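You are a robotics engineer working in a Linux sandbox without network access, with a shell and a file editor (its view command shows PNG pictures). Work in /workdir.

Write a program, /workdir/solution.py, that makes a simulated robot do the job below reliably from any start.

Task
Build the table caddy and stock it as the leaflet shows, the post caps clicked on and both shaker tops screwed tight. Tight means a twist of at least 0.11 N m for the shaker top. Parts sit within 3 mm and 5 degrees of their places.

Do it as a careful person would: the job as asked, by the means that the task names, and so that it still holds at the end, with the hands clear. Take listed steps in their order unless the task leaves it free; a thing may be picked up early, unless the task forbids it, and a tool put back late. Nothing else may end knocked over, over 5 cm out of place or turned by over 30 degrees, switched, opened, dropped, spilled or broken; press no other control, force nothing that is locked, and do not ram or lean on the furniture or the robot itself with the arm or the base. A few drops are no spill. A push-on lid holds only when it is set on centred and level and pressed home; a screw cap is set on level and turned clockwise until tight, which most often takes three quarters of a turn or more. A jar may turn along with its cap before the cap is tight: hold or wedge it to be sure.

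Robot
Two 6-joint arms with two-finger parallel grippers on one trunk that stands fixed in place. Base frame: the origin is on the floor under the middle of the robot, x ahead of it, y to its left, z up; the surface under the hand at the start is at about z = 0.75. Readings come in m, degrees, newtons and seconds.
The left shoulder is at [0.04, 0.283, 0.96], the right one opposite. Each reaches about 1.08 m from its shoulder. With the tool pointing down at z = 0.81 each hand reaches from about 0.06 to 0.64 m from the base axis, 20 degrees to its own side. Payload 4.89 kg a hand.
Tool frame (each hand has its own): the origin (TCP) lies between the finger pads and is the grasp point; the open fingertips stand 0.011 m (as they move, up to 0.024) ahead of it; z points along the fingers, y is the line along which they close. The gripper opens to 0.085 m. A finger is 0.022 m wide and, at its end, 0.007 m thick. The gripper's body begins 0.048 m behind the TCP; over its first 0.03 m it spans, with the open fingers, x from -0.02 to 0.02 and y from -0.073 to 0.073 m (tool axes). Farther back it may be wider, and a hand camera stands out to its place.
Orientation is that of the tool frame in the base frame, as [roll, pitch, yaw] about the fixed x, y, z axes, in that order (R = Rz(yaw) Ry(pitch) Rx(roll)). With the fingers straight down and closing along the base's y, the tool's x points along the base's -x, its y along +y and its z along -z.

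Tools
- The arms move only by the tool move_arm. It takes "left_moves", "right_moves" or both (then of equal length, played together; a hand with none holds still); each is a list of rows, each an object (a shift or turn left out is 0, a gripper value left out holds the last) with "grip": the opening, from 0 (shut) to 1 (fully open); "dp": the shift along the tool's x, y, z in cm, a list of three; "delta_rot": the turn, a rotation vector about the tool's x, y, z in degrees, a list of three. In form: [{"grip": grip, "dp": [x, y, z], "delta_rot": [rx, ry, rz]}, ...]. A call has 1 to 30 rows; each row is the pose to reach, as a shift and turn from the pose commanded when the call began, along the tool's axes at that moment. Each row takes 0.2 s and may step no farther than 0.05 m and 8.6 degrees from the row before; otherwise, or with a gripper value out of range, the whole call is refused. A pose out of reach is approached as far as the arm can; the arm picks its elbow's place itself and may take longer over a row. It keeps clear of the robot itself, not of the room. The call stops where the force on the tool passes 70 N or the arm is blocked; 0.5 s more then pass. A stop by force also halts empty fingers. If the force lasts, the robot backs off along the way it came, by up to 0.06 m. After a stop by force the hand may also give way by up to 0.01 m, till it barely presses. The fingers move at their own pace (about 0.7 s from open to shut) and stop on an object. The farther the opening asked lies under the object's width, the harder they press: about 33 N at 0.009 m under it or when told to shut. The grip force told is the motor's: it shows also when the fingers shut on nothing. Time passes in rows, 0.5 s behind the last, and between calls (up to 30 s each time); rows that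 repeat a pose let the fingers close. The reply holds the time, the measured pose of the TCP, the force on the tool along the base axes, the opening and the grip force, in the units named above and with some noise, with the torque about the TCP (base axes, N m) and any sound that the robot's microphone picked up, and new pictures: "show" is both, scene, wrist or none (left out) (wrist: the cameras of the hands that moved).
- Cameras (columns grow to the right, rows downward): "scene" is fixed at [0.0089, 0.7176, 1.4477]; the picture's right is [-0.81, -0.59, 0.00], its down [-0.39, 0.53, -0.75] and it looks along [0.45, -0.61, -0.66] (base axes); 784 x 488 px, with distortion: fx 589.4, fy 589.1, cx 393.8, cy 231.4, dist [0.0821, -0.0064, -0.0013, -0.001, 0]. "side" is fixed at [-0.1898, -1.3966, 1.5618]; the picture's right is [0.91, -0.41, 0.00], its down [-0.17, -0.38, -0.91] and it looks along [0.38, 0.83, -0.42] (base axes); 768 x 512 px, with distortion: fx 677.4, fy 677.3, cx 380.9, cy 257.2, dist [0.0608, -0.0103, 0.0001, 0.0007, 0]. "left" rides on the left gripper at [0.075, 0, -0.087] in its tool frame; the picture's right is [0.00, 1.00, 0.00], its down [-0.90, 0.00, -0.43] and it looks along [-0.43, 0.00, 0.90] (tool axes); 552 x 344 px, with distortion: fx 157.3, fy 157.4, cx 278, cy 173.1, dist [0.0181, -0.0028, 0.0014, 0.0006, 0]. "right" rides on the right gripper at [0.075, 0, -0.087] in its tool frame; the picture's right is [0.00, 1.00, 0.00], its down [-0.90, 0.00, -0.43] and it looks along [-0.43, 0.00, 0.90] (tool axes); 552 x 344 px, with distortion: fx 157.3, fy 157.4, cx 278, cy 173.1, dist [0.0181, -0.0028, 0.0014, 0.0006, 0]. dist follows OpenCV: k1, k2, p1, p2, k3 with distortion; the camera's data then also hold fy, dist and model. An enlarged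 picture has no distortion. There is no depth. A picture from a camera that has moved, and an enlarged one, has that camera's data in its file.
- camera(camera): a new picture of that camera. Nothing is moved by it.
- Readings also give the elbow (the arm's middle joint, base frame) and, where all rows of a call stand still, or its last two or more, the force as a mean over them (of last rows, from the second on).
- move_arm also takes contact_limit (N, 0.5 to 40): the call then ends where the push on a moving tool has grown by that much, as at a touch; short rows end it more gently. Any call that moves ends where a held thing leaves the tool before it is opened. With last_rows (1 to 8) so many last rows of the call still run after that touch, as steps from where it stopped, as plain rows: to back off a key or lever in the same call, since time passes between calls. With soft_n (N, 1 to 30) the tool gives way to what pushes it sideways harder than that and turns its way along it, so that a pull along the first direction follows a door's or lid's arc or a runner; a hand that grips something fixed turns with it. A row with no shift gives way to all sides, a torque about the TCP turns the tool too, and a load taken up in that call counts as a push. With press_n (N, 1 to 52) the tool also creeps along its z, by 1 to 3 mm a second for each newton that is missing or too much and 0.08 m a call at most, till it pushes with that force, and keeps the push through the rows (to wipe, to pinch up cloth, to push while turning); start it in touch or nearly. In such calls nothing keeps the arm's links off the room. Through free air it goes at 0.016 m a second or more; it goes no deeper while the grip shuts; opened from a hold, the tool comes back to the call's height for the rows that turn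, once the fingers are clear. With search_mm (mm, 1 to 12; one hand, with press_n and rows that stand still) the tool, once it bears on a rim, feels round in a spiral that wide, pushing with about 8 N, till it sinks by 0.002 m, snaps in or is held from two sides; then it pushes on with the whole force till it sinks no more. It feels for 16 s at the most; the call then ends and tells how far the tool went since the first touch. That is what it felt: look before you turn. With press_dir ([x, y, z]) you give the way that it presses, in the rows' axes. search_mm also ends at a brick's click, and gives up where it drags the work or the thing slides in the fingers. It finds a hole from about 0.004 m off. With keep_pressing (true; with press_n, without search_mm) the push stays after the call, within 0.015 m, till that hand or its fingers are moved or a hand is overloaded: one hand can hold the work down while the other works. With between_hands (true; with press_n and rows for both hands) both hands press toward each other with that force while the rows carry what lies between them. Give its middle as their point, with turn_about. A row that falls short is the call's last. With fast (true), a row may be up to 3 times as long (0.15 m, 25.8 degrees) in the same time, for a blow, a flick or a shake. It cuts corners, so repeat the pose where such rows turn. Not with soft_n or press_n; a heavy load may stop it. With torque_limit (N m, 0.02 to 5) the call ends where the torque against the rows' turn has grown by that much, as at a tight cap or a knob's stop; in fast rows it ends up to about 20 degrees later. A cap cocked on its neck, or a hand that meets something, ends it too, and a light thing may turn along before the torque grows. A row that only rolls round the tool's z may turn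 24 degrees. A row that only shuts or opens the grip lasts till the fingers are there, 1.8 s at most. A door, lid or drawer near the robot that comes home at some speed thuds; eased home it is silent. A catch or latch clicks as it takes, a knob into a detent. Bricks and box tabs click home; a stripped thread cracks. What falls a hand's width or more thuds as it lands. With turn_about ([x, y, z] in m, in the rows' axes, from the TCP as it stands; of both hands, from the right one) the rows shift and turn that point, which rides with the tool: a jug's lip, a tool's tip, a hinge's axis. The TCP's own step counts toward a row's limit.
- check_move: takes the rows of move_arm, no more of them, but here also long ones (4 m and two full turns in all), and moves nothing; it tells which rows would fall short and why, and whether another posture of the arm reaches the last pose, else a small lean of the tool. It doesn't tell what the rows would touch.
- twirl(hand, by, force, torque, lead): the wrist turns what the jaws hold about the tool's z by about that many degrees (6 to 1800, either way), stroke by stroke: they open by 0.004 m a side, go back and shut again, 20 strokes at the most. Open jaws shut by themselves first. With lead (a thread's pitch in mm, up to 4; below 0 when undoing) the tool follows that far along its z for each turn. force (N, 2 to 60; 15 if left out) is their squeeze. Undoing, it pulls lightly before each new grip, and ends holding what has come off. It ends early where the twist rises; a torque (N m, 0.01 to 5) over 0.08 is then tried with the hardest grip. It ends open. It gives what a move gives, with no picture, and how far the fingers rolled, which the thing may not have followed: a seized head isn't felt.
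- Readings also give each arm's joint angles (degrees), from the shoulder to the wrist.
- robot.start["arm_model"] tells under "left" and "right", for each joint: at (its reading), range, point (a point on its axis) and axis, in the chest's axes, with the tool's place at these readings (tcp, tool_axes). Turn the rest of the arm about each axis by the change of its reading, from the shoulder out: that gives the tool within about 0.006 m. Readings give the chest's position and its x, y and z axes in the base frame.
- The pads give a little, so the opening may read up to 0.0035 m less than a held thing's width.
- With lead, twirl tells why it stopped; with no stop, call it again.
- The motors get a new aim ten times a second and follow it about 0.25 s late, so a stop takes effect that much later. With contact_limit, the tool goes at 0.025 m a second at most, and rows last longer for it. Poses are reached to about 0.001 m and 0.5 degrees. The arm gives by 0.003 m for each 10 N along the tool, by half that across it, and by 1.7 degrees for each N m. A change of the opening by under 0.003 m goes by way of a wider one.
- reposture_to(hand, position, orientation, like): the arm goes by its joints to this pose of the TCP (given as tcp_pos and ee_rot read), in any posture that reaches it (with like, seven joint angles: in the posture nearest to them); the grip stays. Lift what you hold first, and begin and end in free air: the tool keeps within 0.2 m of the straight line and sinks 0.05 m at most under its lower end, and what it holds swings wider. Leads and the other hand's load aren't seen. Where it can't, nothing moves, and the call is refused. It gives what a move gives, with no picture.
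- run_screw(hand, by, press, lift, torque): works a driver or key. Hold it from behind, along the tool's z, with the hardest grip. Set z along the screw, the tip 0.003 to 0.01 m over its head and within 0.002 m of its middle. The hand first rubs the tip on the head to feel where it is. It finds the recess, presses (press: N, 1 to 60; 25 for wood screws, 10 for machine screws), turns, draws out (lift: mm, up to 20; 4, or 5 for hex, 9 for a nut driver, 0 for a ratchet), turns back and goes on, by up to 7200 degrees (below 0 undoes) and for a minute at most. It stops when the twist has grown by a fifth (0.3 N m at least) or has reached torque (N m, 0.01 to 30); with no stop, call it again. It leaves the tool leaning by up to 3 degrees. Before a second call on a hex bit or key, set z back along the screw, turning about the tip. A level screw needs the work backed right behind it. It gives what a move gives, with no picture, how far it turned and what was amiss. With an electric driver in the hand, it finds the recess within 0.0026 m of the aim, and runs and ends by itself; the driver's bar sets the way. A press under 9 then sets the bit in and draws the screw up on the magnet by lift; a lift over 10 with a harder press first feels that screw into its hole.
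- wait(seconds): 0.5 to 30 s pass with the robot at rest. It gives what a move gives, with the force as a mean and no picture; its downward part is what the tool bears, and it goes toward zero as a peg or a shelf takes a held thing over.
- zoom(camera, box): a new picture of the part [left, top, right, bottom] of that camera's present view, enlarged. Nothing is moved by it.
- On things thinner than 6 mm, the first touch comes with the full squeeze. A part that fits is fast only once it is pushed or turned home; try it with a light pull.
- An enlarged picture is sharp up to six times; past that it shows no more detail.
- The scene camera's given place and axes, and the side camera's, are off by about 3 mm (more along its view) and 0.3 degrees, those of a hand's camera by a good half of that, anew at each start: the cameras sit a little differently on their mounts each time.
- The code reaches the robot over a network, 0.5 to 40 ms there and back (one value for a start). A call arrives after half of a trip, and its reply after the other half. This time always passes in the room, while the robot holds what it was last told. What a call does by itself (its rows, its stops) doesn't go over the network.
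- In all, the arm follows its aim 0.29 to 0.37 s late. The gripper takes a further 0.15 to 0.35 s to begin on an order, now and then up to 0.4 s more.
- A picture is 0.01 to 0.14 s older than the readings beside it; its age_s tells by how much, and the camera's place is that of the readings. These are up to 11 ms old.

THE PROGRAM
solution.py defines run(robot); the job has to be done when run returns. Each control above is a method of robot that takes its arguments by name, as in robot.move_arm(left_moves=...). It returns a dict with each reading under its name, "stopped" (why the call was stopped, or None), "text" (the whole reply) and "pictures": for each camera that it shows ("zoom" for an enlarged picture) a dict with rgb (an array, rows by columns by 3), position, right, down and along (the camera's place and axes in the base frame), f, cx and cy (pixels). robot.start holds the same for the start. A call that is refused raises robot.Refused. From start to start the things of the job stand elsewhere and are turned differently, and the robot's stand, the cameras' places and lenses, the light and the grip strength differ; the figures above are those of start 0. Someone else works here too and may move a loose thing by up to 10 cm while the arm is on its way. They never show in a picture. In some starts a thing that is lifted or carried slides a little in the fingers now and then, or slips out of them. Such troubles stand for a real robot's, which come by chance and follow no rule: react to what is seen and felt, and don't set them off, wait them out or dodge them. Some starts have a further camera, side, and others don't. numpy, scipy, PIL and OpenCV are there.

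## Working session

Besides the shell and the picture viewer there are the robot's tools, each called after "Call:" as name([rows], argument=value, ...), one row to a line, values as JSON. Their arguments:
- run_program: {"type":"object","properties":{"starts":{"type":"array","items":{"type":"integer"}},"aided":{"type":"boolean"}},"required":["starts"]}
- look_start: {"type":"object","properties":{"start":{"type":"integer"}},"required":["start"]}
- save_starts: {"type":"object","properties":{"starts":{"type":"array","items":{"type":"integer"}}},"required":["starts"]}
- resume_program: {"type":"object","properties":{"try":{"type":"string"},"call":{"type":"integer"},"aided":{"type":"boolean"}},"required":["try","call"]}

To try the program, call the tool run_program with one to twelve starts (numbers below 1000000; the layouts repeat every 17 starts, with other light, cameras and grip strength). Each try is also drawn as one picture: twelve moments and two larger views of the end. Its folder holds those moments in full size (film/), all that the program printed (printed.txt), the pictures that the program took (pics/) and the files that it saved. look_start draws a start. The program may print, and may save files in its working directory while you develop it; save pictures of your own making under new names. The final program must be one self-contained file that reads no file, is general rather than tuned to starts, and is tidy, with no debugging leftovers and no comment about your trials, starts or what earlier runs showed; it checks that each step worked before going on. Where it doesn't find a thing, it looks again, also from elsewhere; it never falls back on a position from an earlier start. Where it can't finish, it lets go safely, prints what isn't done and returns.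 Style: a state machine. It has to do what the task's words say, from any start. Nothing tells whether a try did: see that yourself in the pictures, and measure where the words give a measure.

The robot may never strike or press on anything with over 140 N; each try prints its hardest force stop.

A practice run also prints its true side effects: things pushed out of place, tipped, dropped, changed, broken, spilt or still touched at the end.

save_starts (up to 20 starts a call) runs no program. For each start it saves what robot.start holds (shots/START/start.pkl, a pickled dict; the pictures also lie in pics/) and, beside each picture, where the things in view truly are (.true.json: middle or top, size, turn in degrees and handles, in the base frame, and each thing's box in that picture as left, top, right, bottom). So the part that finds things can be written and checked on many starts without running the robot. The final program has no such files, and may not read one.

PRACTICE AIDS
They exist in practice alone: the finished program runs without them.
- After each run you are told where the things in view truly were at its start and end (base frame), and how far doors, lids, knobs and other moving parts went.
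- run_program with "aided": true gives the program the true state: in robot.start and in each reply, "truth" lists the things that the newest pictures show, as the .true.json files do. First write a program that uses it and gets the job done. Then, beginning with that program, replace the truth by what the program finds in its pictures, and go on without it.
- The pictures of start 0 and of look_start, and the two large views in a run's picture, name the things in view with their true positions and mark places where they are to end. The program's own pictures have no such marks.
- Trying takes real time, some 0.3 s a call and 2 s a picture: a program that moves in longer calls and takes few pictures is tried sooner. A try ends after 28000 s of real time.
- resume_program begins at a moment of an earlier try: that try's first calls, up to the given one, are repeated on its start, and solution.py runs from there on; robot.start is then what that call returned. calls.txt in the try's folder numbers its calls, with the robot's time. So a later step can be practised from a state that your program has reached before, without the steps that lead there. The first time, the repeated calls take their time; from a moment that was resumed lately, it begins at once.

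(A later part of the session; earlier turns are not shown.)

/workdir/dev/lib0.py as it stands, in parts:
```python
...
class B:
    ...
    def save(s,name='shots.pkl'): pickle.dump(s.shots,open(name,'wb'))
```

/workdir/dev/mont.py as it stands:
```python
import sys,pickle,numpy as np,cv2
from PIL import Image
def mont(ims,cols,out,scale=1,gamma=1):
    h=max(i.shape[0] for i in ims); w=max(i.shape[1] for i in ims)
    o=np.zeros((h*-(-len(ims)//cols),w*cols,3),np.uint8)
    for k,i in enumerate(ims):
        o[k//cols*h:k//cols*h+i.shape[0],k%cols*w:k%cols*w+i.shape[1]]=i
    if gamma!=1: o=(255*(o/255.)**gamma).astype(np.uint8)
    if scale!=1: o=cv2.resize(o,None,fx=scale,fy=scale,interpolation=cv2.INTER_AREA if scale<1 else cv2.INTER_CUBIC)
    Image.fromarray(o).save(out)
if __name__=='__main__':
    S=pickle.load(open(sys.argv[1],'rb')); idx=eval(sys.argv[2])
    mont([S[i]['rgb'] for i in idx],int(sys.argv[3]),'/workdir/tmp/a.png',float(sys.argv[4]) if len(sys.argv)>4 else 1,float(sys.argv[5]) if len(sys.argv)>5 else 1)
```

Call:
run_program(starts=[0], aided=true)

```text
start 0: the program ran to its end; ended at 89 s after 87 calls; force stops 0; side effects: none; picture: runs/008_start0/film.png
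truly, at the start (base frame, m): caddy base middle [0.48, 0.125, 0.791], turned -90.0 degrees; handle board middle [0.438, 0.48, 0.833], turned -5.0 degrees; long board middle [0.435, 0.44, 0.785], turned -5.0 degrees; end board middle [0.36, 0.359, 0.785], turned -5.0 degrees; cross divider middle [0.357, 0.316, 0.785], turned -5.0 degrees; long board middle [0.431, 0.397, 0.785], turned -5.0 degrees; end board middle [0.496, 0.349, 0.785], turned -5.0 degrees; cross divider middle [0.492, 0.306, 0.785], turned -5.0 degrees; salt pot middle [0.353, 0.069, 0.789], turned 111.0 degrees; pepper pot middle [0.343, 0.198, 0.789], turned 100.0 degrees; chilli pot middle [0.312, -0.217, 0.797], turned -173.0 degrees; toothpick pot middle [0.319, -0.377, 0.79], turned 61.0 degrees; sugar sachet carton middle [0.428, -0.081, 0.792], turned -16.0 degrees; cream napkin wad middle [0.525, -0.095, 0.81], turned -90.0 degrees; post cap middle [0.582, -0.079, 0.757], turned 101.0 degrees; post cap middle [0.427, -0.363, 0.757], turned -73.0 degrees
truly, at the end (base frame, m): caddy base middle [0.48, 0.125, 0.791], turned -90.0 degrees; handle board middle [0.438, 0.48, 0.833], turned -5.0 degrees; long board middle [0.435, 0.44, 0.785], turned -5.0 degrees; end board middle [0.36, 0.359, 0.785], turned -5.0 degrees; cross divider middle [0.357, 0.316, 0.785], turned -5.0 degrees; long board middle [0.431, 0.397, 0.785], turned -5.0 degrees; end board middle [0.496, 0.349, 0.785], turned -5.0 degrees; cross divider middle [0.492, 0.306, 0.785], turned -5.0 degrees; salt pot middle [0.353, 0.069, 0.789], turned 111.0 degrees; pepper pot middle [0.343, 0.198, 0.789], turned 100.0 degrees; chilli pot middle [0.312, -0.217, 0.797], turned -173.0 degrees; toothpick pot middle [0.319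, -0.377, 0.79], turned 61.0 degrees; sugar sachet carton middle [0.428, -0.081, 0.792], turned -16.0 degrees; cream napkin wad middle [0.525, -0.095, 0.81], turned -90.0 degrees; post cap middle [0.582, -0.079, 0.757], turned 101.0 degrees; post cap middle [0.427, -0.363, 0.757], turned -73.0 degrees
 69.2 [0.5009, 0.0011, 1.0484] [-179.9, 0.1, -90.0] F [0.5, 0.3, 0.1] M [0.0, 0.0, -0.02] w 0.0852 0.1 None dt 0.4
 70.7 [0.5009, 0.0011, 1.0484] [-179.9, 0.1, -90.0] F [-0.7, -0.1, 0.0] M [0.0, -0.01, 0.01] w 0.0408 0.2 None dt 0.7
 71.9 [0.5009, 0.0011, 1.0484] [-179.9, 0.1, -90.0] F [1.1, -0.1, 0.2] M [-0.01, -0.01, -0.03] w 0.0242 0.1 None dt 0.6
 73.2 [0.5009, 0.0011, 1.0484] [-179.9, 0.1, -90.0] F [0.5, 0.6, 0.1] M [0.03, -0.03, -0.01] w 0.006 0.1 None dt 0.7
 78.6 [0.4996, 0.0002, 1.0513] [-179.8, 0.1, -179.7] F [-0.1, 0.5, -0.1] M [0.0, 0.02, -0.02] w 0.085 0.0 None dt 1.2
 80.1 [0.4996, 0.0002, 1.0513] [-179.8, 0.1, -179.7] F [-0.3, 0.5, 0.1] M [0.03, 0.0, 0.05] w 0.0411 0.1 None dt 0.8
 81.4 [0.4996, 0.0002, 1.0513] [-179.8, 0.1, -179.7] F [0.1, 0.8, -0.5] M [0.01, 0.01, 0.01] w 0.0245 0.0 None dt 0.6
 82.9 [0.4996, 0.0002, 1.0513] [-179.8, 0.1, -179.7] F [-1.1, -0.7, -0.1] M [-0.02, 0.0, 0.01] w 0.0047 0.0 None dt 0.9
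[(0, 'salt'), (1, 'salt'), (2, 'salt'), (3, 'salt'), (4, 'pepper'), (5, 'pepper'), (6, 'pepper'), (7, 'handle'), (8, 'handle'), (9, 'rack'), (10, 'rack'), (11, 'rack'), (12, 'cross'), (13, 'cross'), (14, 'picks'), (15, 'picks'), (16, 'picks'), (17, 'chilli'), (18, 'chilli'), (19, 'chilli'), (20, 'cap'), (21, 'cap'), (22, 'cap'), (23, 'top'), (24, 'top'), (25, 'top'), (26, 'sugarwad'), (27, 'sugarwad'), (28, 'sugarwad'), (29, 'gripper'), (30, 'gripper'), (31, 'gripper'), (32, 'gripper'), (33, 'gripper'), (34, 'gripper'), (35, 'gripper'), (36, 'gripper'), (37, 'own'), (38, 'own'), (39, 'own'), (40, 'own')]
```

```bash
cd /workdir; python3 dev/mont.py runs/008_start0/shots.pkl "[1,3,5,7,12,15,18,21,24,27,22,25]" 3 1 0.75
```

```text
(no output)
```

View /workdir/tmp/a.png

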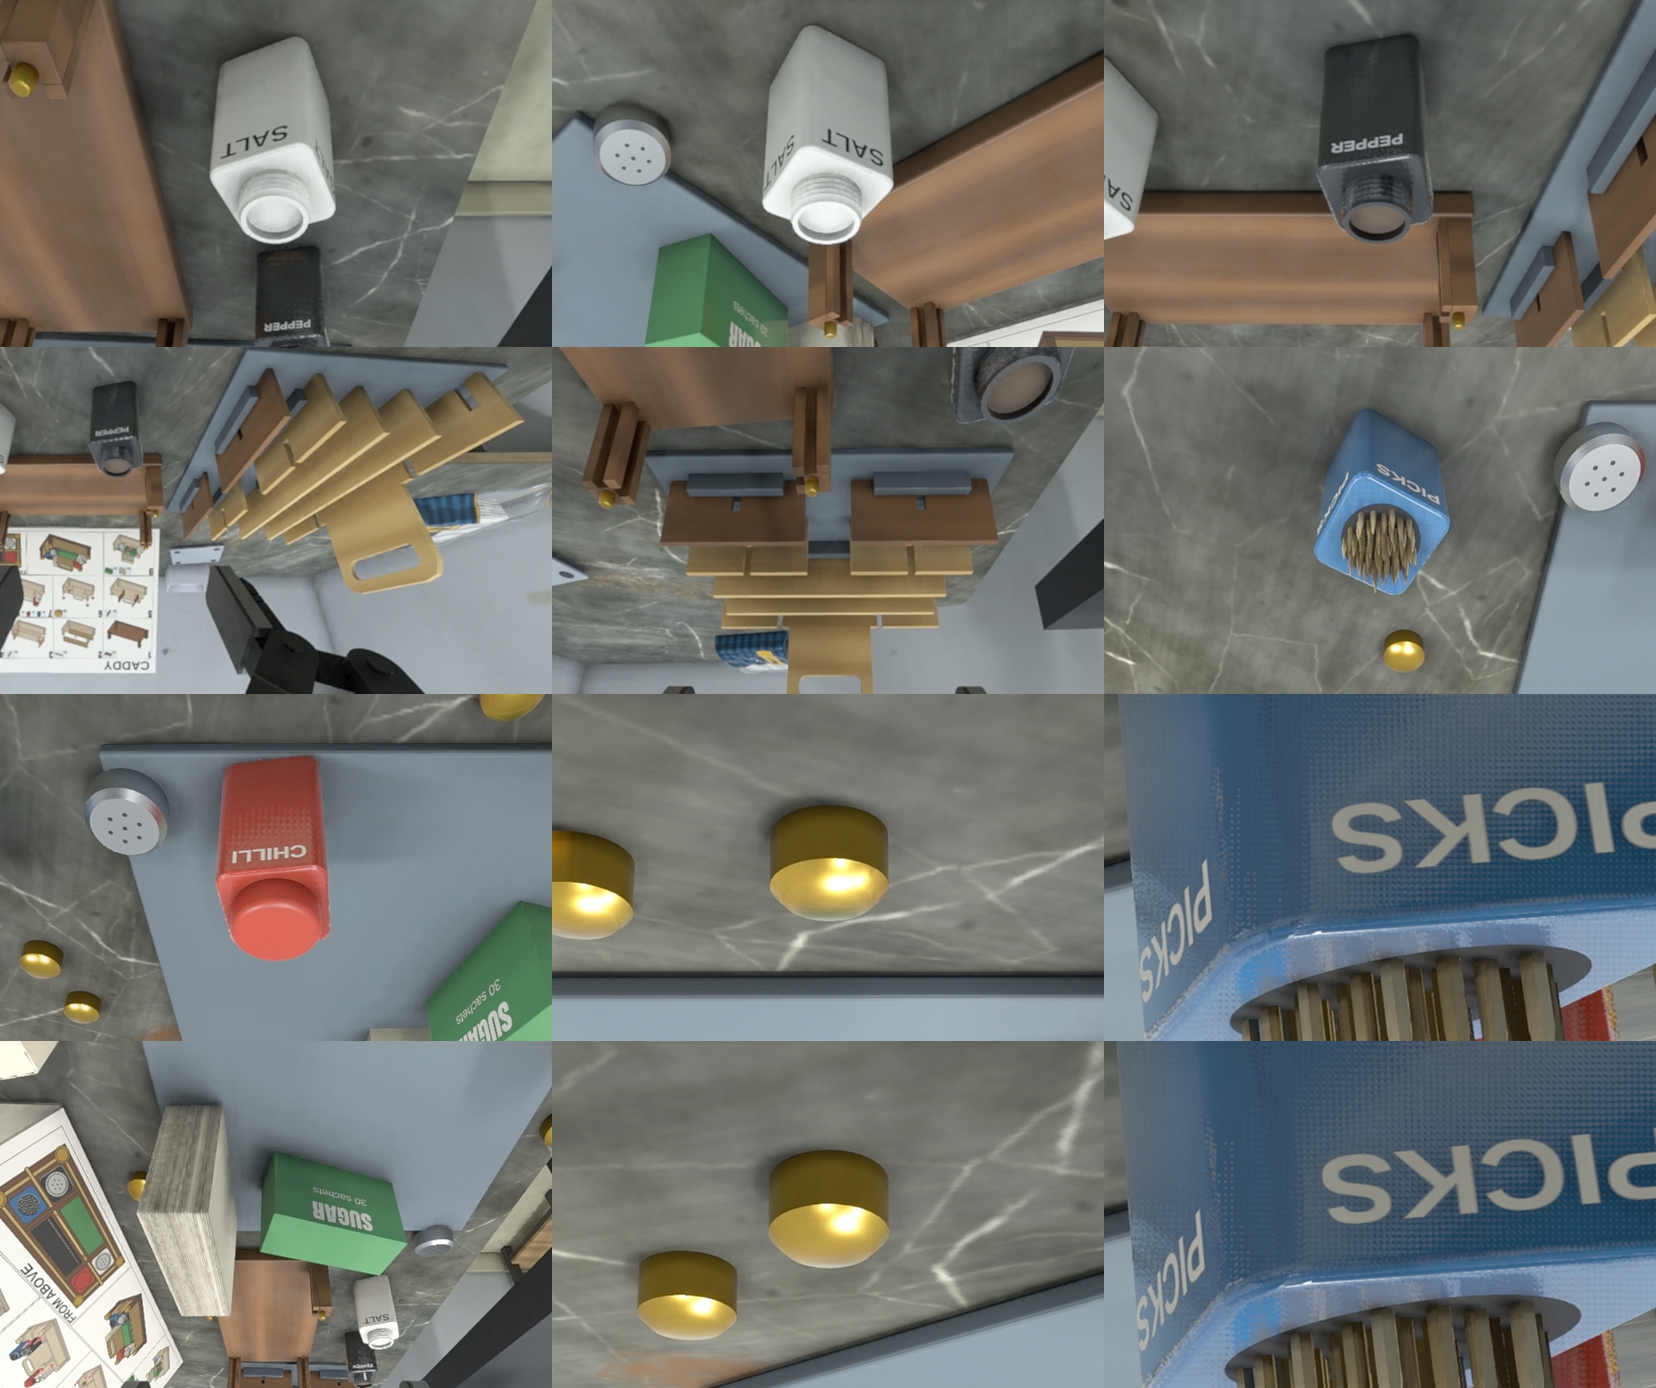

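```bash
cd /workdir; python3 dev/mont.py runs/008_start0/shots.pkl "[29,30,32,33,34,36,37,38,40]" 3 1 0.5
```

```text
(no output)
```

View /workdir/tmp/a.png

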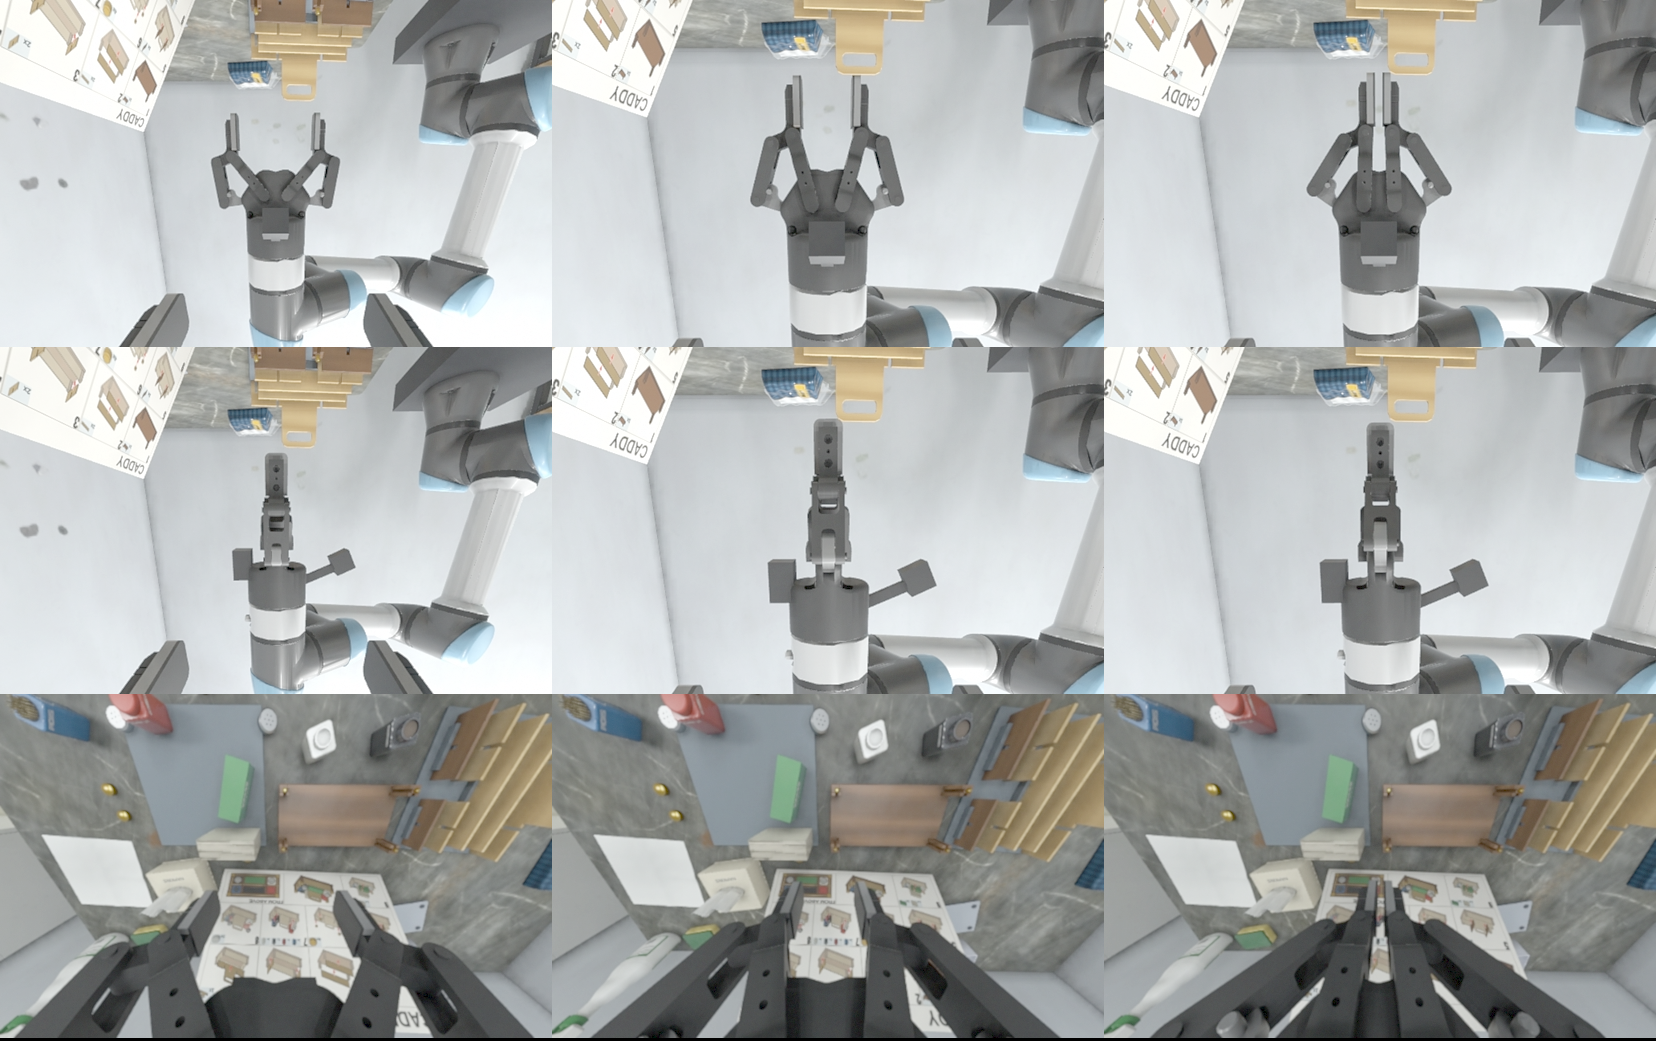

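```bash
cd /workdir; cat > dev/rect.py <<'EOF'
import numpy as np,cv2
def proj(s,P):
    R=np.array([s['right'],s['down'],s['along']]); q=(P-s['position'])@R.T
    return np.stack([s['f']*q[...,0]/q[...,2]+s['cx'],s['f']*q[...,1]/q[...,2]+s['cy']],-1)
def rect(s,o,ex,ey,xr,yr,ppm=4,grid=10,gamma=0.6,pr=proj):
    xs=np.arange(xr[0]*ppm,xr[1]*ppm)/ppm; ys=np.arange(yr[0]*ppm,yr[1]*ppm)/ppm
    P=np.array(o)+xs[None,:,None]*np.array(ex)/1000+ys[:,None,None]*np.array(ey)/1000
    uv=pr(s,P).astype(np.float32)
    im=cv2.remap(s['rgb'],uv[...,0],uv[...,1],cv2.INTER_CUBIC)
    im=(255*(im/255.)**gamma).astype(np.uint8)
    if grid:
        ov=im.copy()
        for x in range(-(-xr[0]//grid)*grid,xr[1],grid): cv2.line(ov,((x-xr[0])*ppm,0),((x-xr[0])*ppm,im.shape[0]),(255,0,0) if x==0 else (0,255,255),1)
        for y in range(-(-yr[0]//grid)*grid,yr[1],grid): cv2.line(ov,(0,(y-yr[0])*ppm),(im.shape[1],(y-yr[0])*ppm),(255,0,0) if y==0 else (0,255,255),1)
        im=cv2.addWeighted(im,0.7,ov,0.3,0)
        for x in range(-(-xr[0]//grid)*grid,xr[1],grid):
            if x%(2*grid)==0: cv2.putText(im,str(x),((x-xr[0])*ppm-8,12),0,0.4,(255,0,255),1)
        for y in range(-(-yr[0]//grid)*grid,yr[1],grid): cv2.putText(im,str(y),(0,(y-yr[0])*ppm+4),0,0.4,(255,0,255),1)
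    return im
EOF
python3 -c "
import sys;sys.path.insert(0,'dev')
from mont import *
from rect import *
S=pickle.load(open('runs/008_start0/shots.pkl','rb'))
ims=[]
for i in (29,30,32):
    p,R=S[i]['other']; ims.append(rect(S[i],p-R[:,0]*0.008,R[:,1],R[:,2],(-10,85),(-170,35),gamma=0.5))
p,R=S[34]['other']; ims.append(rect(S[34],p,R[:,0],R[:,2],(-70,110),(-170,35),gamma=0.5))
Image.fromarray(np.hstack(ims)).save('tmp/a.png')"
```

```text
(no output)
```

View /workdir/tmp/a.png

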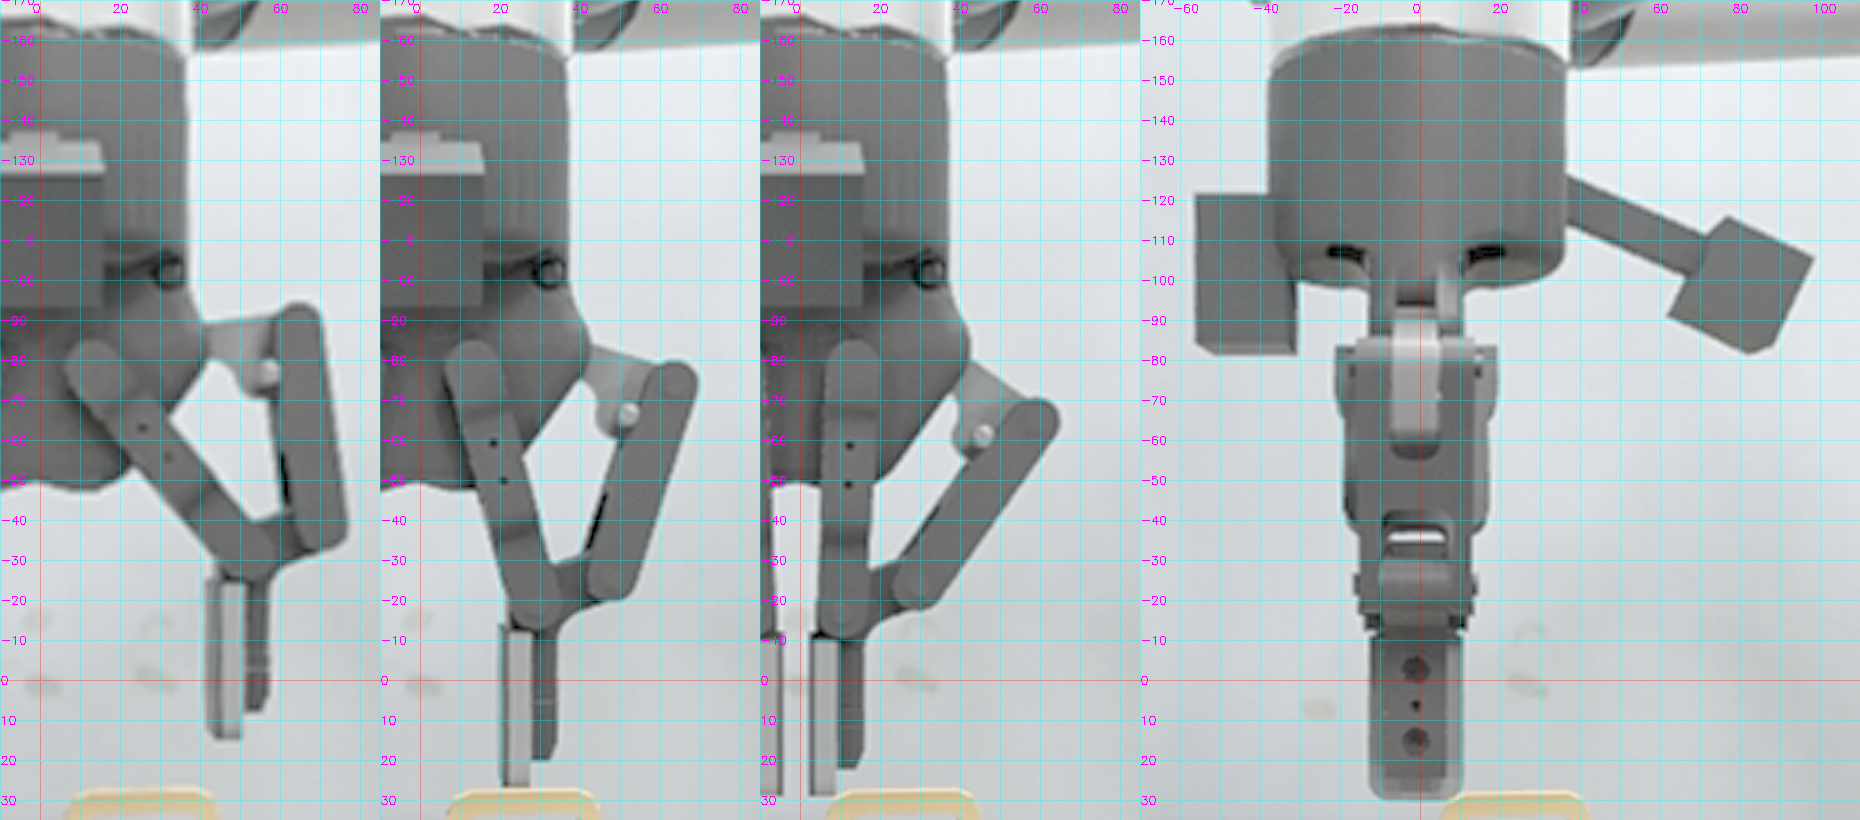

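```bash
cd /workdir; cat > dev/core0.py <<'EOF'
import numpy as np, cv2, math
from scipy.spatial.transform import Rotation as Rot
MM=1e-3
X,Y,Z=np.eye(3)
def unit(v): return v/(np.linalg.norm(v,axis=-1,keepdims=True)+1e-12)
def turn(v): return cv2.Rodrigues(np.asarray(v,float))[0]
def rz(a): return turn(Z*math.radians(a))
class View:
    def __init__(s,pic,mount):
        s.rgb=pic['rgb']; s.img=cv2.GaussianBlur(np.sqrt(s.rgb.astype(np.float32)+8),(0,0),0.8)
        u,_,vt=np.linalg.svd(np.array([pic['right'],pic['down'],pic['along']]).T); s.R0=u@vt
        s.c0=np.array(pic['position']); s.f=pic['f']; s.pp=np.array([pic['cx'],pic['cy']]); s.mount=mount
    @property
    def R(s): return s.R0@turn(s.mount[3:])
    @property
    def c(s): return s.c0+s.R0@s.mount[:3]
    def project(s,P):
        q=(P-s.c)@s.R; return s.f*q[...,:2]/np.maximum(q[...,2:],1e-3)+s.pp
class Shape:
    def __init__(s,step=2): s.e=[]; s.solids=[]; s.step=step
    def line(s,a,b,A,B,r=0.3,n=None):
        a,b,A,B=(np.array(v,float) for v in (a,b,A,B))
        n=n or max(2,int(np.linalg.norm(b-a)/s.step))
        k=(A+B)/(1+A@B)
        for t in (np.arange(n)+1)/(n+1): s.e.append([*((a+t*(b-a)-r*k)*MM),*unit(b-a),*A,*B,r*MM])
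    def ring(s,c,rad,A,B,r=0.3,n=36):
        for t in np.arange(n)*360/n:
            R=rz(t); a=R@unit(np.array([A[0],0,A[1]],float)); b=R@unit(np.array([B[0],0,B[1]],float))
            s.e.append([*((np.array(c)+R@X*rad-r*(a+b)/(1+a@b))*MM),*(R@Y),*a,*b,r*MM])
    def side(s,c,rad,z0,z1,n=6):
        for k in range(4):
            A,B=rz(90*k)@X,rz(90*k+90)@X; o=np.array([c[0],c[1],0])+rad*(A+B)
            s.line(o+Z*z0,o+Z*z1,A,B,rad,n)
    def box(s,lo,hi,r=0.3,n=(8,8,8),edges=True,bottom=True):
        lo,hi=np.minimum(lo,hi).astype(float),np.maximum(lo,hi).astype(float)
        s.solids.append((0,(lo+hi)/2*MM,(hi-lo)/2*MM))
        if not edges: return
        E=np.eye(3)
        for k in range(3):
            i,j=(k+1)%3,(k+2)%3
            for si in(-1,1):
                for sj in(-1,1):
                    a=lo.copy(); a[i]=hi[i] if si>0 else lo[i]; a[j]=hi[j] if sj>0 else lo[j]; b=a.copy(); b[k]=hi[k]
                    if not bottom and k<2 and a[2]==lo[2]: continue
                    s.line(a,b,si*E[i],sj*E[j],r,n[k])
    def cyl(s,c,rad,z0,z1): s.solids.append((1,np.array([c[0],c[1],(z0+z1)/2])*MM,np.array([rad,rad,(z1-z0)/2])*MM))
    def done(s):
        e=np.array(s.e); s.P,s.T,s.A,s.B,s.r=e[:,:3],e[:,3:6],e[:,6:9],e[:,9:12],e[:,12]; return s
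    def contour(s,eye):
        v=eye-s.P; a=(s.A*v).sum(1)>s.r; b=(s.B*v).sum(1)>s.r
        mid=unit(s.A+s.B); n=unit(np.cross(s.T,v)); n*=np.sign((n*mid).sum(1))[:,None]
        sil=a!=b; n=np.where(sil[:,None],n,mid)
        return s.P+s.r[:,None]*n,n,sil|(a&b&(s.r<0.002)),sil
    def hides(s,eye,P):
        out=np.zeros(len(P),bool); d=eye-P; d=np.where(abs(d)<1e-9,1e-9,d)
        for kind,c,h in s.solids:
            o=P-c; h=h-0.0002
            t0,t1=(-h-o)/d,(h-o)/d; lo,hi=np.minimum(t0,t1),np.maximum(t0,t1)
            if kind:
                a=(d[:,:2]**2).sum(1); b=(o[:,:2]*d[:,:2]).sum(1); q=b*b-a*((o[:,:2]**2).sum(1)-h[0]**2)
                r=np.sqrt(np.maximum(q,0)); lo[:,0]=(-b-r)/a; hi[:,0]=(-b+r)/a
            out|=np.maximum(lo.max(1),0)<np.minimum(hi.min(1),1)
        return out
def profile(view,uv,n,L):
    s=np.arange(-L-1,L+2,dtype=np.float32); t=np.stack([-n[:,1],n[:,0]],1); acc=0
    for k in(-1.5,0,1.5):
        g=(uv[:,None]+k*t[:,None]+s[None,:,None]*n[:,None]).astype(np.float32)
        acc=acc+cv2.remap(view.img,g[...,0],g[...,1],cv2.INTER_LINEAR,borderMode=cv2.BORDER_REPLICATE)
    return np.linalg.norm(acc[:,2:]-acc[:,:-2],axis=2)/6
def measure(view,shape,R,p,L):
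    eye=R.T@(view.c-p); P,n,ok,sil=shape.contour(eye)
    ok&=~shape.hides(eye,P+n*0.0004)
    W=P@R.T+p; uv=view.project(W); h,w=view.rgb.shape[:2]
    ok&=(uv[:,0]>3)&(uv[:,0]<w-4)&(uv[:,1]>3)&(uv[:,1]<h-4)
    i=np.flatnonzero(ok)
    if not len(i): return None
    t=unit(view.project(W[i]+shape.T[i]@R.T*1e-3)-uv[i]); nn=np.stack([-t[:,1],t[:,0]],1)
    g=profile(view,uv[i],nn,L+1); m=g[:,1:-1]; pk=(m>g[:,:-2])&(m>=g[:,2:])
    off=np.arange(-L,L+1)+np.clip(0.5*(g[:,:-2]-g[:,2:])/np.minimum(g[:,:-2]-2*m+g[:,2:],-1e-6),-.5,.5)
    return i,uv[i],nn,off,pk*m*m/(m*m+0.25**2)
def fit(build,x0,views,sig,Ls=(12,8,5,3,3),verbose=True):
    """build(x)->(shape,R,p); sets mounts itself. sig: prior sigmas"""
    x=np.array(x0,float); sig=np.array(sig,float)
    for L in Ls:
        sh,R,p=build(x); M=[(v,measure(v,sh,R,p,L)) for v in views]; M=[(v,m) for v,m in M if m]
        def pred(x):
            sh,R,p=build(x); return np.concatenate([((v.project(sh.contour(R.T@(v.c-p))[0][m[0]]@R.T+p)-m[1])*m[2]).sum(1) for v,m in M])
        J=np.stack([pred(x+np.eye(len(x))[k]*sig[k]*0.01)/0.01 for k in range(len(x))],1)
        off=np.vstack([m[3] for v,m in M]); w=np.vstack([m[4] for v,m in M]); d=np.zeros(len(x))
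        for sg in np.geomspace(L/2,max(0.7,L/5),10):
            e=off-(J@d)[:,None]; q=w*np.exp(-e*e/2/sg**2); tot=q.sum(1); tgt=(q*off).sum(1)/(tot+1e-9); ww=tot/(tot+0.2)/sg**2
            H=J.T@(J*ww[:,None])+np.eye(len(x)); d=np.linalg.solve(H,J.T@(ww*tgt)-(x-x0)/sig)
        x=x+d*sig
    build(x)
    if verbose: print('n',len(w),'support %.2f'%np.mean(tot),'rms %.2f'%np.sqrt(np.average((tgt-J@d)**2,weights=ww)))
    return x,np.sqrt(np.diag(np.linalg.inv(H)))*sig
def overlay(view,shape,R,p,k=2,gamma=0.7):
    im=cv2.resize((255*(view.rgb/255.)**gamma).astype(np.uint8),None,fx=k,fy=k,interpolation=cv2.INTER_CUBIC)
    m=measure(view,shape,R,p,2)
    if m:
        for uv in m[1]: cv2.circle(im,tuple(int(a) for a in((uv+.5)*k-.5)*16),12*k//2+4,(0,255,255),-1,cv2.LINE_AA,4)
    return im
EOF
cat > dev/m_base.py <<'EOF'
import sys;sys.path.insert(0,'/workdir/dev')
from core0 import *
from mont import *
S=pickle.load(open('runs/006_start0/shots.pkl','rb'))
mount=np.zeros(6); V=[View(s,mount) for s in S]
names='x y yaw z  px py hw gw gd ph zt sr sh L W'.split()
x0=[0.48,0.125,-90,0.75, 114,54.5,9,3.2,5,12,73,4,81,125,66]+[0]*6
sig=[.002,.002,1,.001, 1,1,1,.5,.5,2,2,.5,1,1,1]+[.002]*3+[.004]*3
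def build(x):
    px,py,hw,gw,gd,ph,zt,sr,shh,L,W=x[4:15]; mount[:]=x[15:]
    s=Shape(); s.box([-L,-W,0],[L,W,ph],1.0,(50,30,2),bottom=False)
    for a in(-1,1):
        for b in(-1,1):
            f=lambda u,v,z:[a*(px+u),b*(py+v),z]
            s.box(f(gd-hw,gd-hw,ph),f(hw,hw,zt),n=(5,5,14),bottom=False)
            s.box(f(-hw,gw,ph),f(gd-hw,hw,zt),n=(3,3,14),bottom=False)
            s.box(f(gw,-hw,ph),f(hw,gd-hw,zt),n=(3,3,14),bottom=False)
            s.box(f(-hw,-hw,ph),f(-gw,-gw,zt),n=(3,3,14),bottom=False)
            c=f(0,0,shh); s.cyl(c,sr,zt,shh); s.side(c,sr,zt,shh-1.5,3); s.ring(c,sr,(1,0),(0,1),1.0,16)
    return s.done(),rz(x[2]),np.array([x[0],x[1],x[3]])
x,e=fit(build,x0,V,sig,(14,10,6,4,3,3))
for n,a,b in zip(names+['m']*6,x,e): print(n,round(a,5),round(b,5))
sh,R,p=build(x)
mont([overlay(V[i],sh,R,p,1) for i in (1,6,16,17,21,27)],3,'tmp/a.png')
EOF
time python3 dev/m_base.py
```

```text
n 8984 support 0.60 rms 0.55
x 0.4798 0.0
y 0.12464 0.0
yaw -90.42523 0.025
z 0.75057 0.00063
px 115.42146 0.27104
py 55.17913 0.12951
hw 9.06465 0.02122
gw 3.00944 0.0092
gd 4.80649 0.01455
ph 16.09061 0.64047
zt 72.47967 0.63361
sr 2.91213 0.0109
sh 80.68199 0.63495
L 126.43208 0.29641
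W 66.56086 0.15603
m 0.00142 5e-05
m 0.00189 0.0002
m 0.00069 0.0006
m -0.00253 0.00012
m -0.00399 0.0003
m 0.00301 0.00034
real	0m5.854s
user	0m6.381s
sys	0m0.172s
```

View /workdir/tmp/a.png

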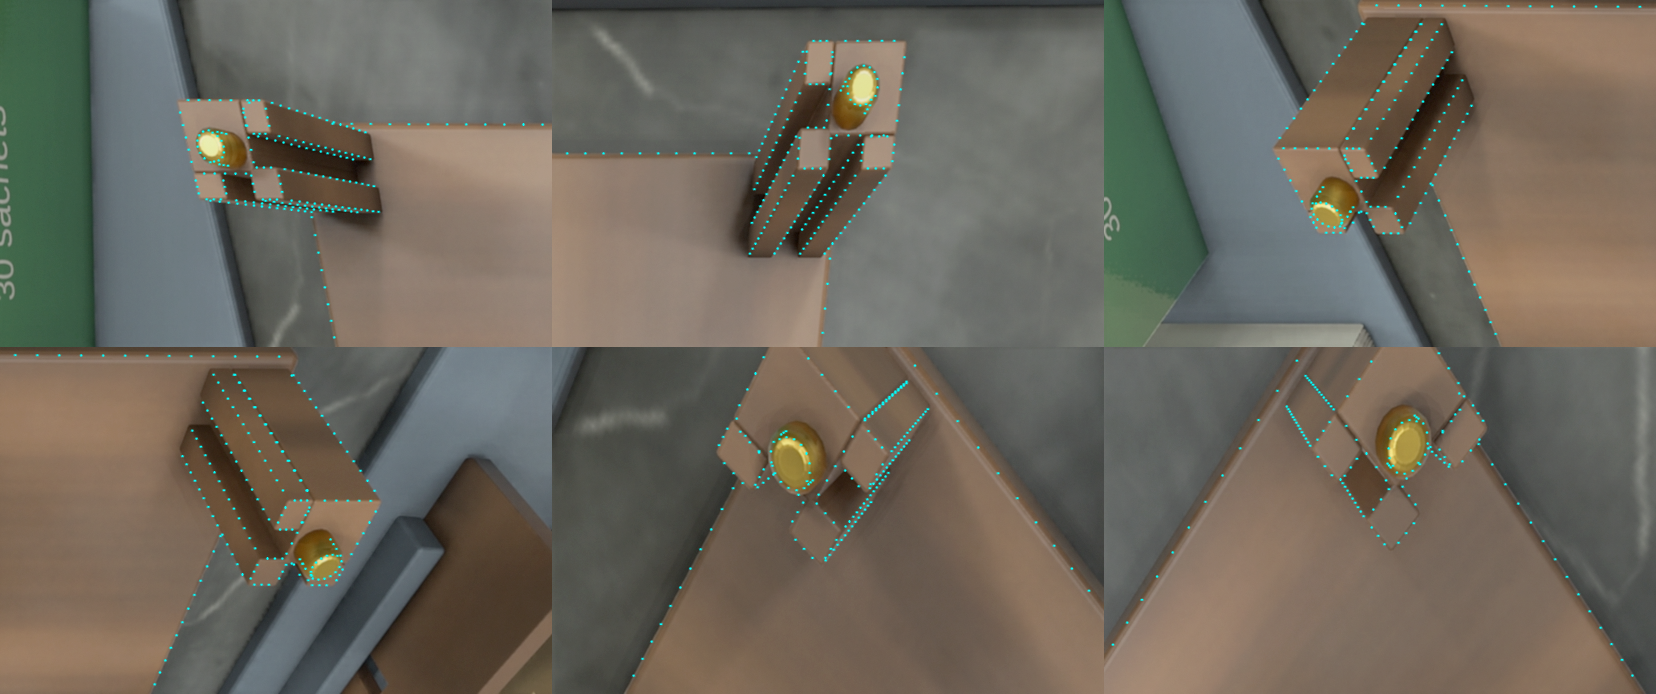

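```bash
cd /workdir; sed -i 's/^x0=.*/x0=[0.48,0.125,-90.4,0.75, 114,54.5,9,3,5,16,72,3.6,81,125,66]+[0]*6/; s/^sig=.*/sig=[.002,.002,1,.002, 0.01,1,1,.5,.5,2,2,.2,1,1,1]+[.003]*3+[.004]*3/; s/(1,0),(0,1),1.0,16/(1,0),(0,1),1.9,16/' dev/m_base.py; python3 dev/m_base.py | tr '\n' ';'; echo
cat > dev/m_items.py <<'EOF'
import sys;sys.path.insert(0,'/workdir/dev')
from core0 import *
from mont import *
from rect import rect
S=pickle.load(open('runs/008_start0/shots.pkl','rb'))
ml=np.array(eval(sys.argv[1])); mr=np.zeros(6)
V=[View(s,ml if s['hand']=='left' else mr) for s in S]
pr=lambda s,P:V[s['i']].project(P)
for i,s in enumerate(S): s['i']=i
R=rz(-4.6)
ims=[]
o=np.array([0.438,0.4785,0.758])
ims.append(rect(S[8],o,R@X,-Z,(-140,140),(-160,10),ppm=4,pr=pr,gamma=0.8))
o=np.array([0.357,0.316-0.0025,0.758])
ims.append(rect(S[12],o,R@X,-Z,(-65,205),(-100,10),ppm=4,pr=pr,gamma=0.8))
mont(ims,1,'tmp/a.png')
EOF
```

```text
n 8510 support 0.61 rms 0.55;x 0.47979 0.0;y 0.12464 0.0;yaw -90.45686 0.0262;z 0.74966 0.00076;px 114.00146 0.00999;py 54.50583 0.00637;hw 8.95554 0.00362;gw 2.97308 0.00568;gd 4.74958 0.00943;ph 17.27903 0.75709;zt 73.00517 0.75662;sr 3.37069 0.01148;sh 80.34433 0.75632;L 124.89629 0.02104;W 65.7448 0.01462;m 0.00146 5e-05;m 0.00091 4e-05;m 0.00385 3e-05;m -0.00234 0.00012;m -0.00436 0.00032;m 0.00344 0.00036;
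```

```bash
cd /workdir; python3 dev/m_items.py "[0.00146,0.00091,0.00385,-0.00234,-0.00436,0.00344]"; python3 -c "
import sys;sys.path.insert(0,'dev')
from mont import *
S=pickle.load(open('runs/008_start0/shots.pkl','rb'))
mont([S[i]['rgb'] for i in (8,9,10,11,13,23)],3,'tmp/b.png',1,0.75)"
```

```text
(no output)
```

View /workdir/tmp/a.png

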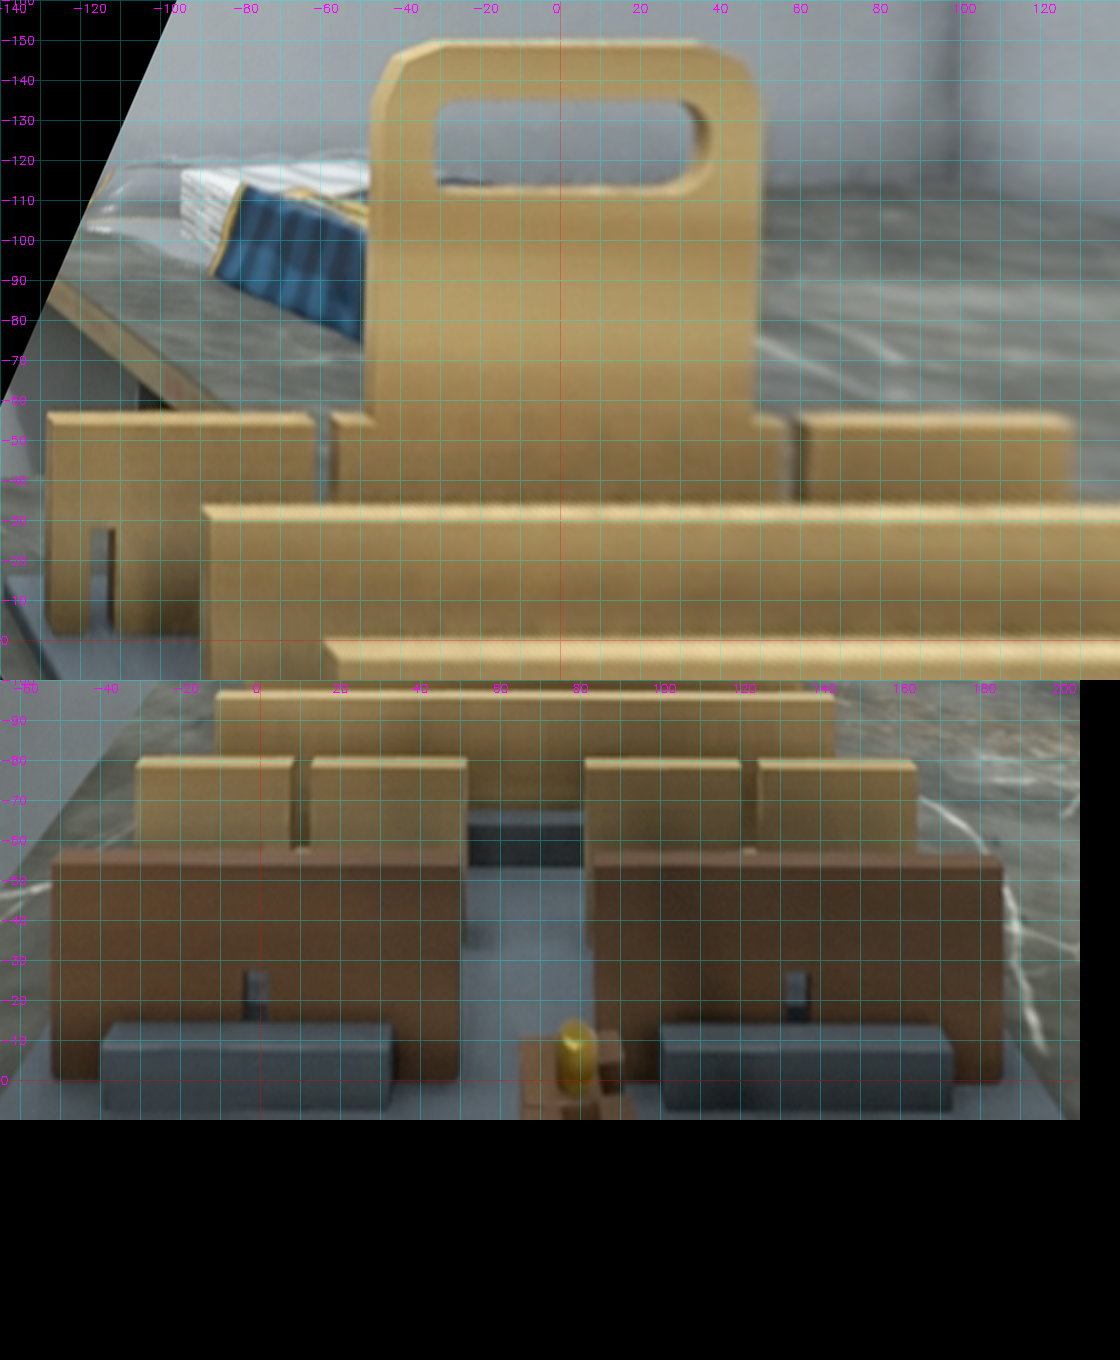

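View /workdir/tmp/b.png

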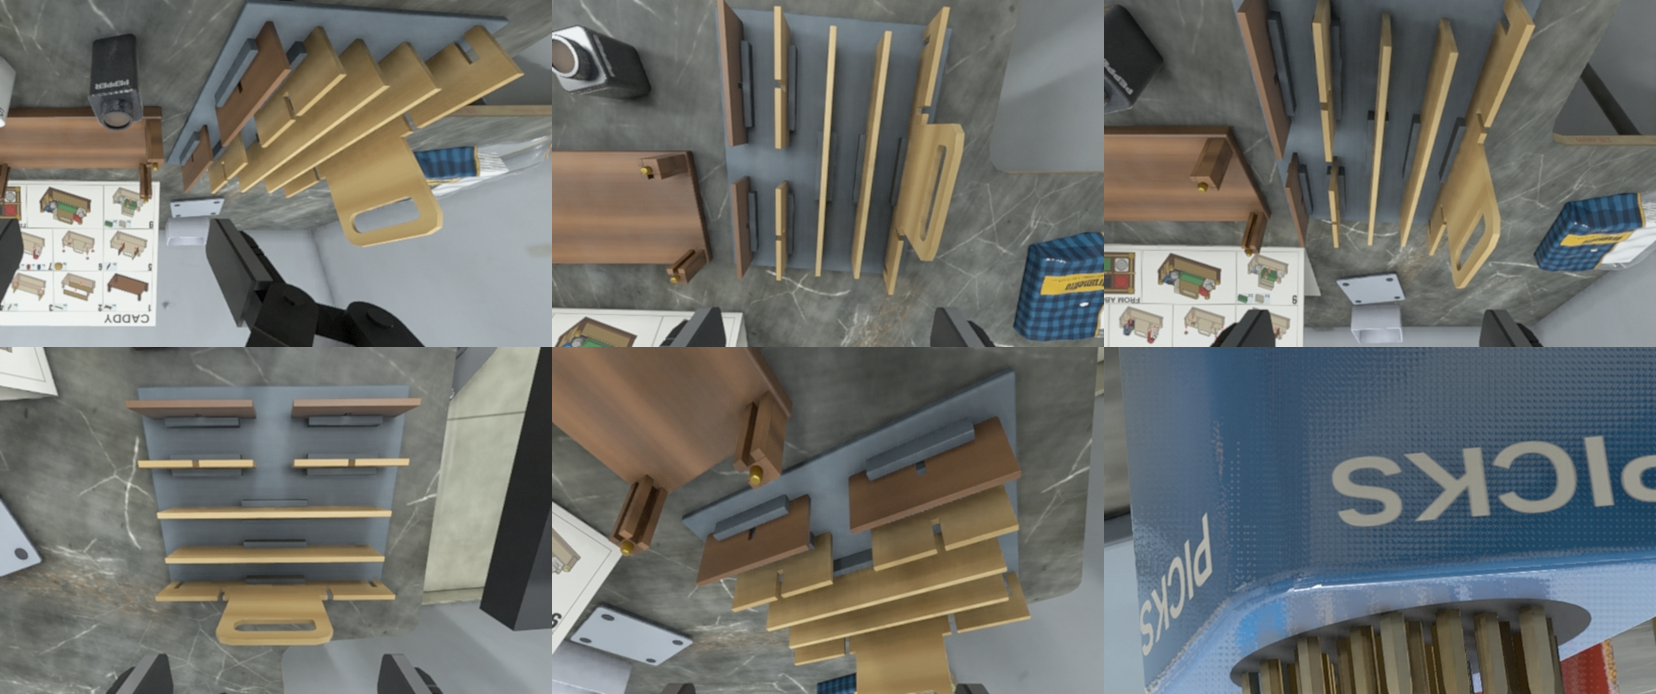

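```bash
cd /workdir; cat > dev/m_plan.py <<'EOF'
import numpy as np,cv2
from PIL import Image
im=np.array(Image.open('runs/004_start0/leaf.png'))[1041:,552:1104]
k=6
src=np.float32([[654-552,1148-1041],[1005-552,1159-1041],[666-552,1335-1041],[1035-552,1349.5-1041]])
dst=np.float32([[-114,-54.5],[114,-54.5],[-114,54.5],[114,54.5]])
H=cv2.getPerspectiveTransform(src,(dst+np.float32([135,75]))*k)
o=cv2.warpPerspective(im,H,(270*k,150*k),flags=cv2.INTER_CUBIC)
o=(255*(o/180.).clip(0,1)**0.7).astype(np.uint8); ov=o.copy()
for x in range(-130,131,10): cv2.line(ov,((x+135)*k,0),((x+135)*k,900),(0,255,255),1); cv2.putText(o,str(x),((x+135)*k-12,12),0,0.4,(255,0,255),1)
for y in range(-70,71,10): cv2.line(ov,(0,(y+75)*k),(1620,(y+75)*k),(0,255,255),1); cv2.putText(o,str(y),(0,(y+75)*k+4),0,0.4,(255,0,255),1)
Image.fromarray(cv2.addWeighted(o,.75,ov,.25,0)).save('tmp/a.png')
EOF
python3 dev/m_plan.py
```

```text
(no output)
```

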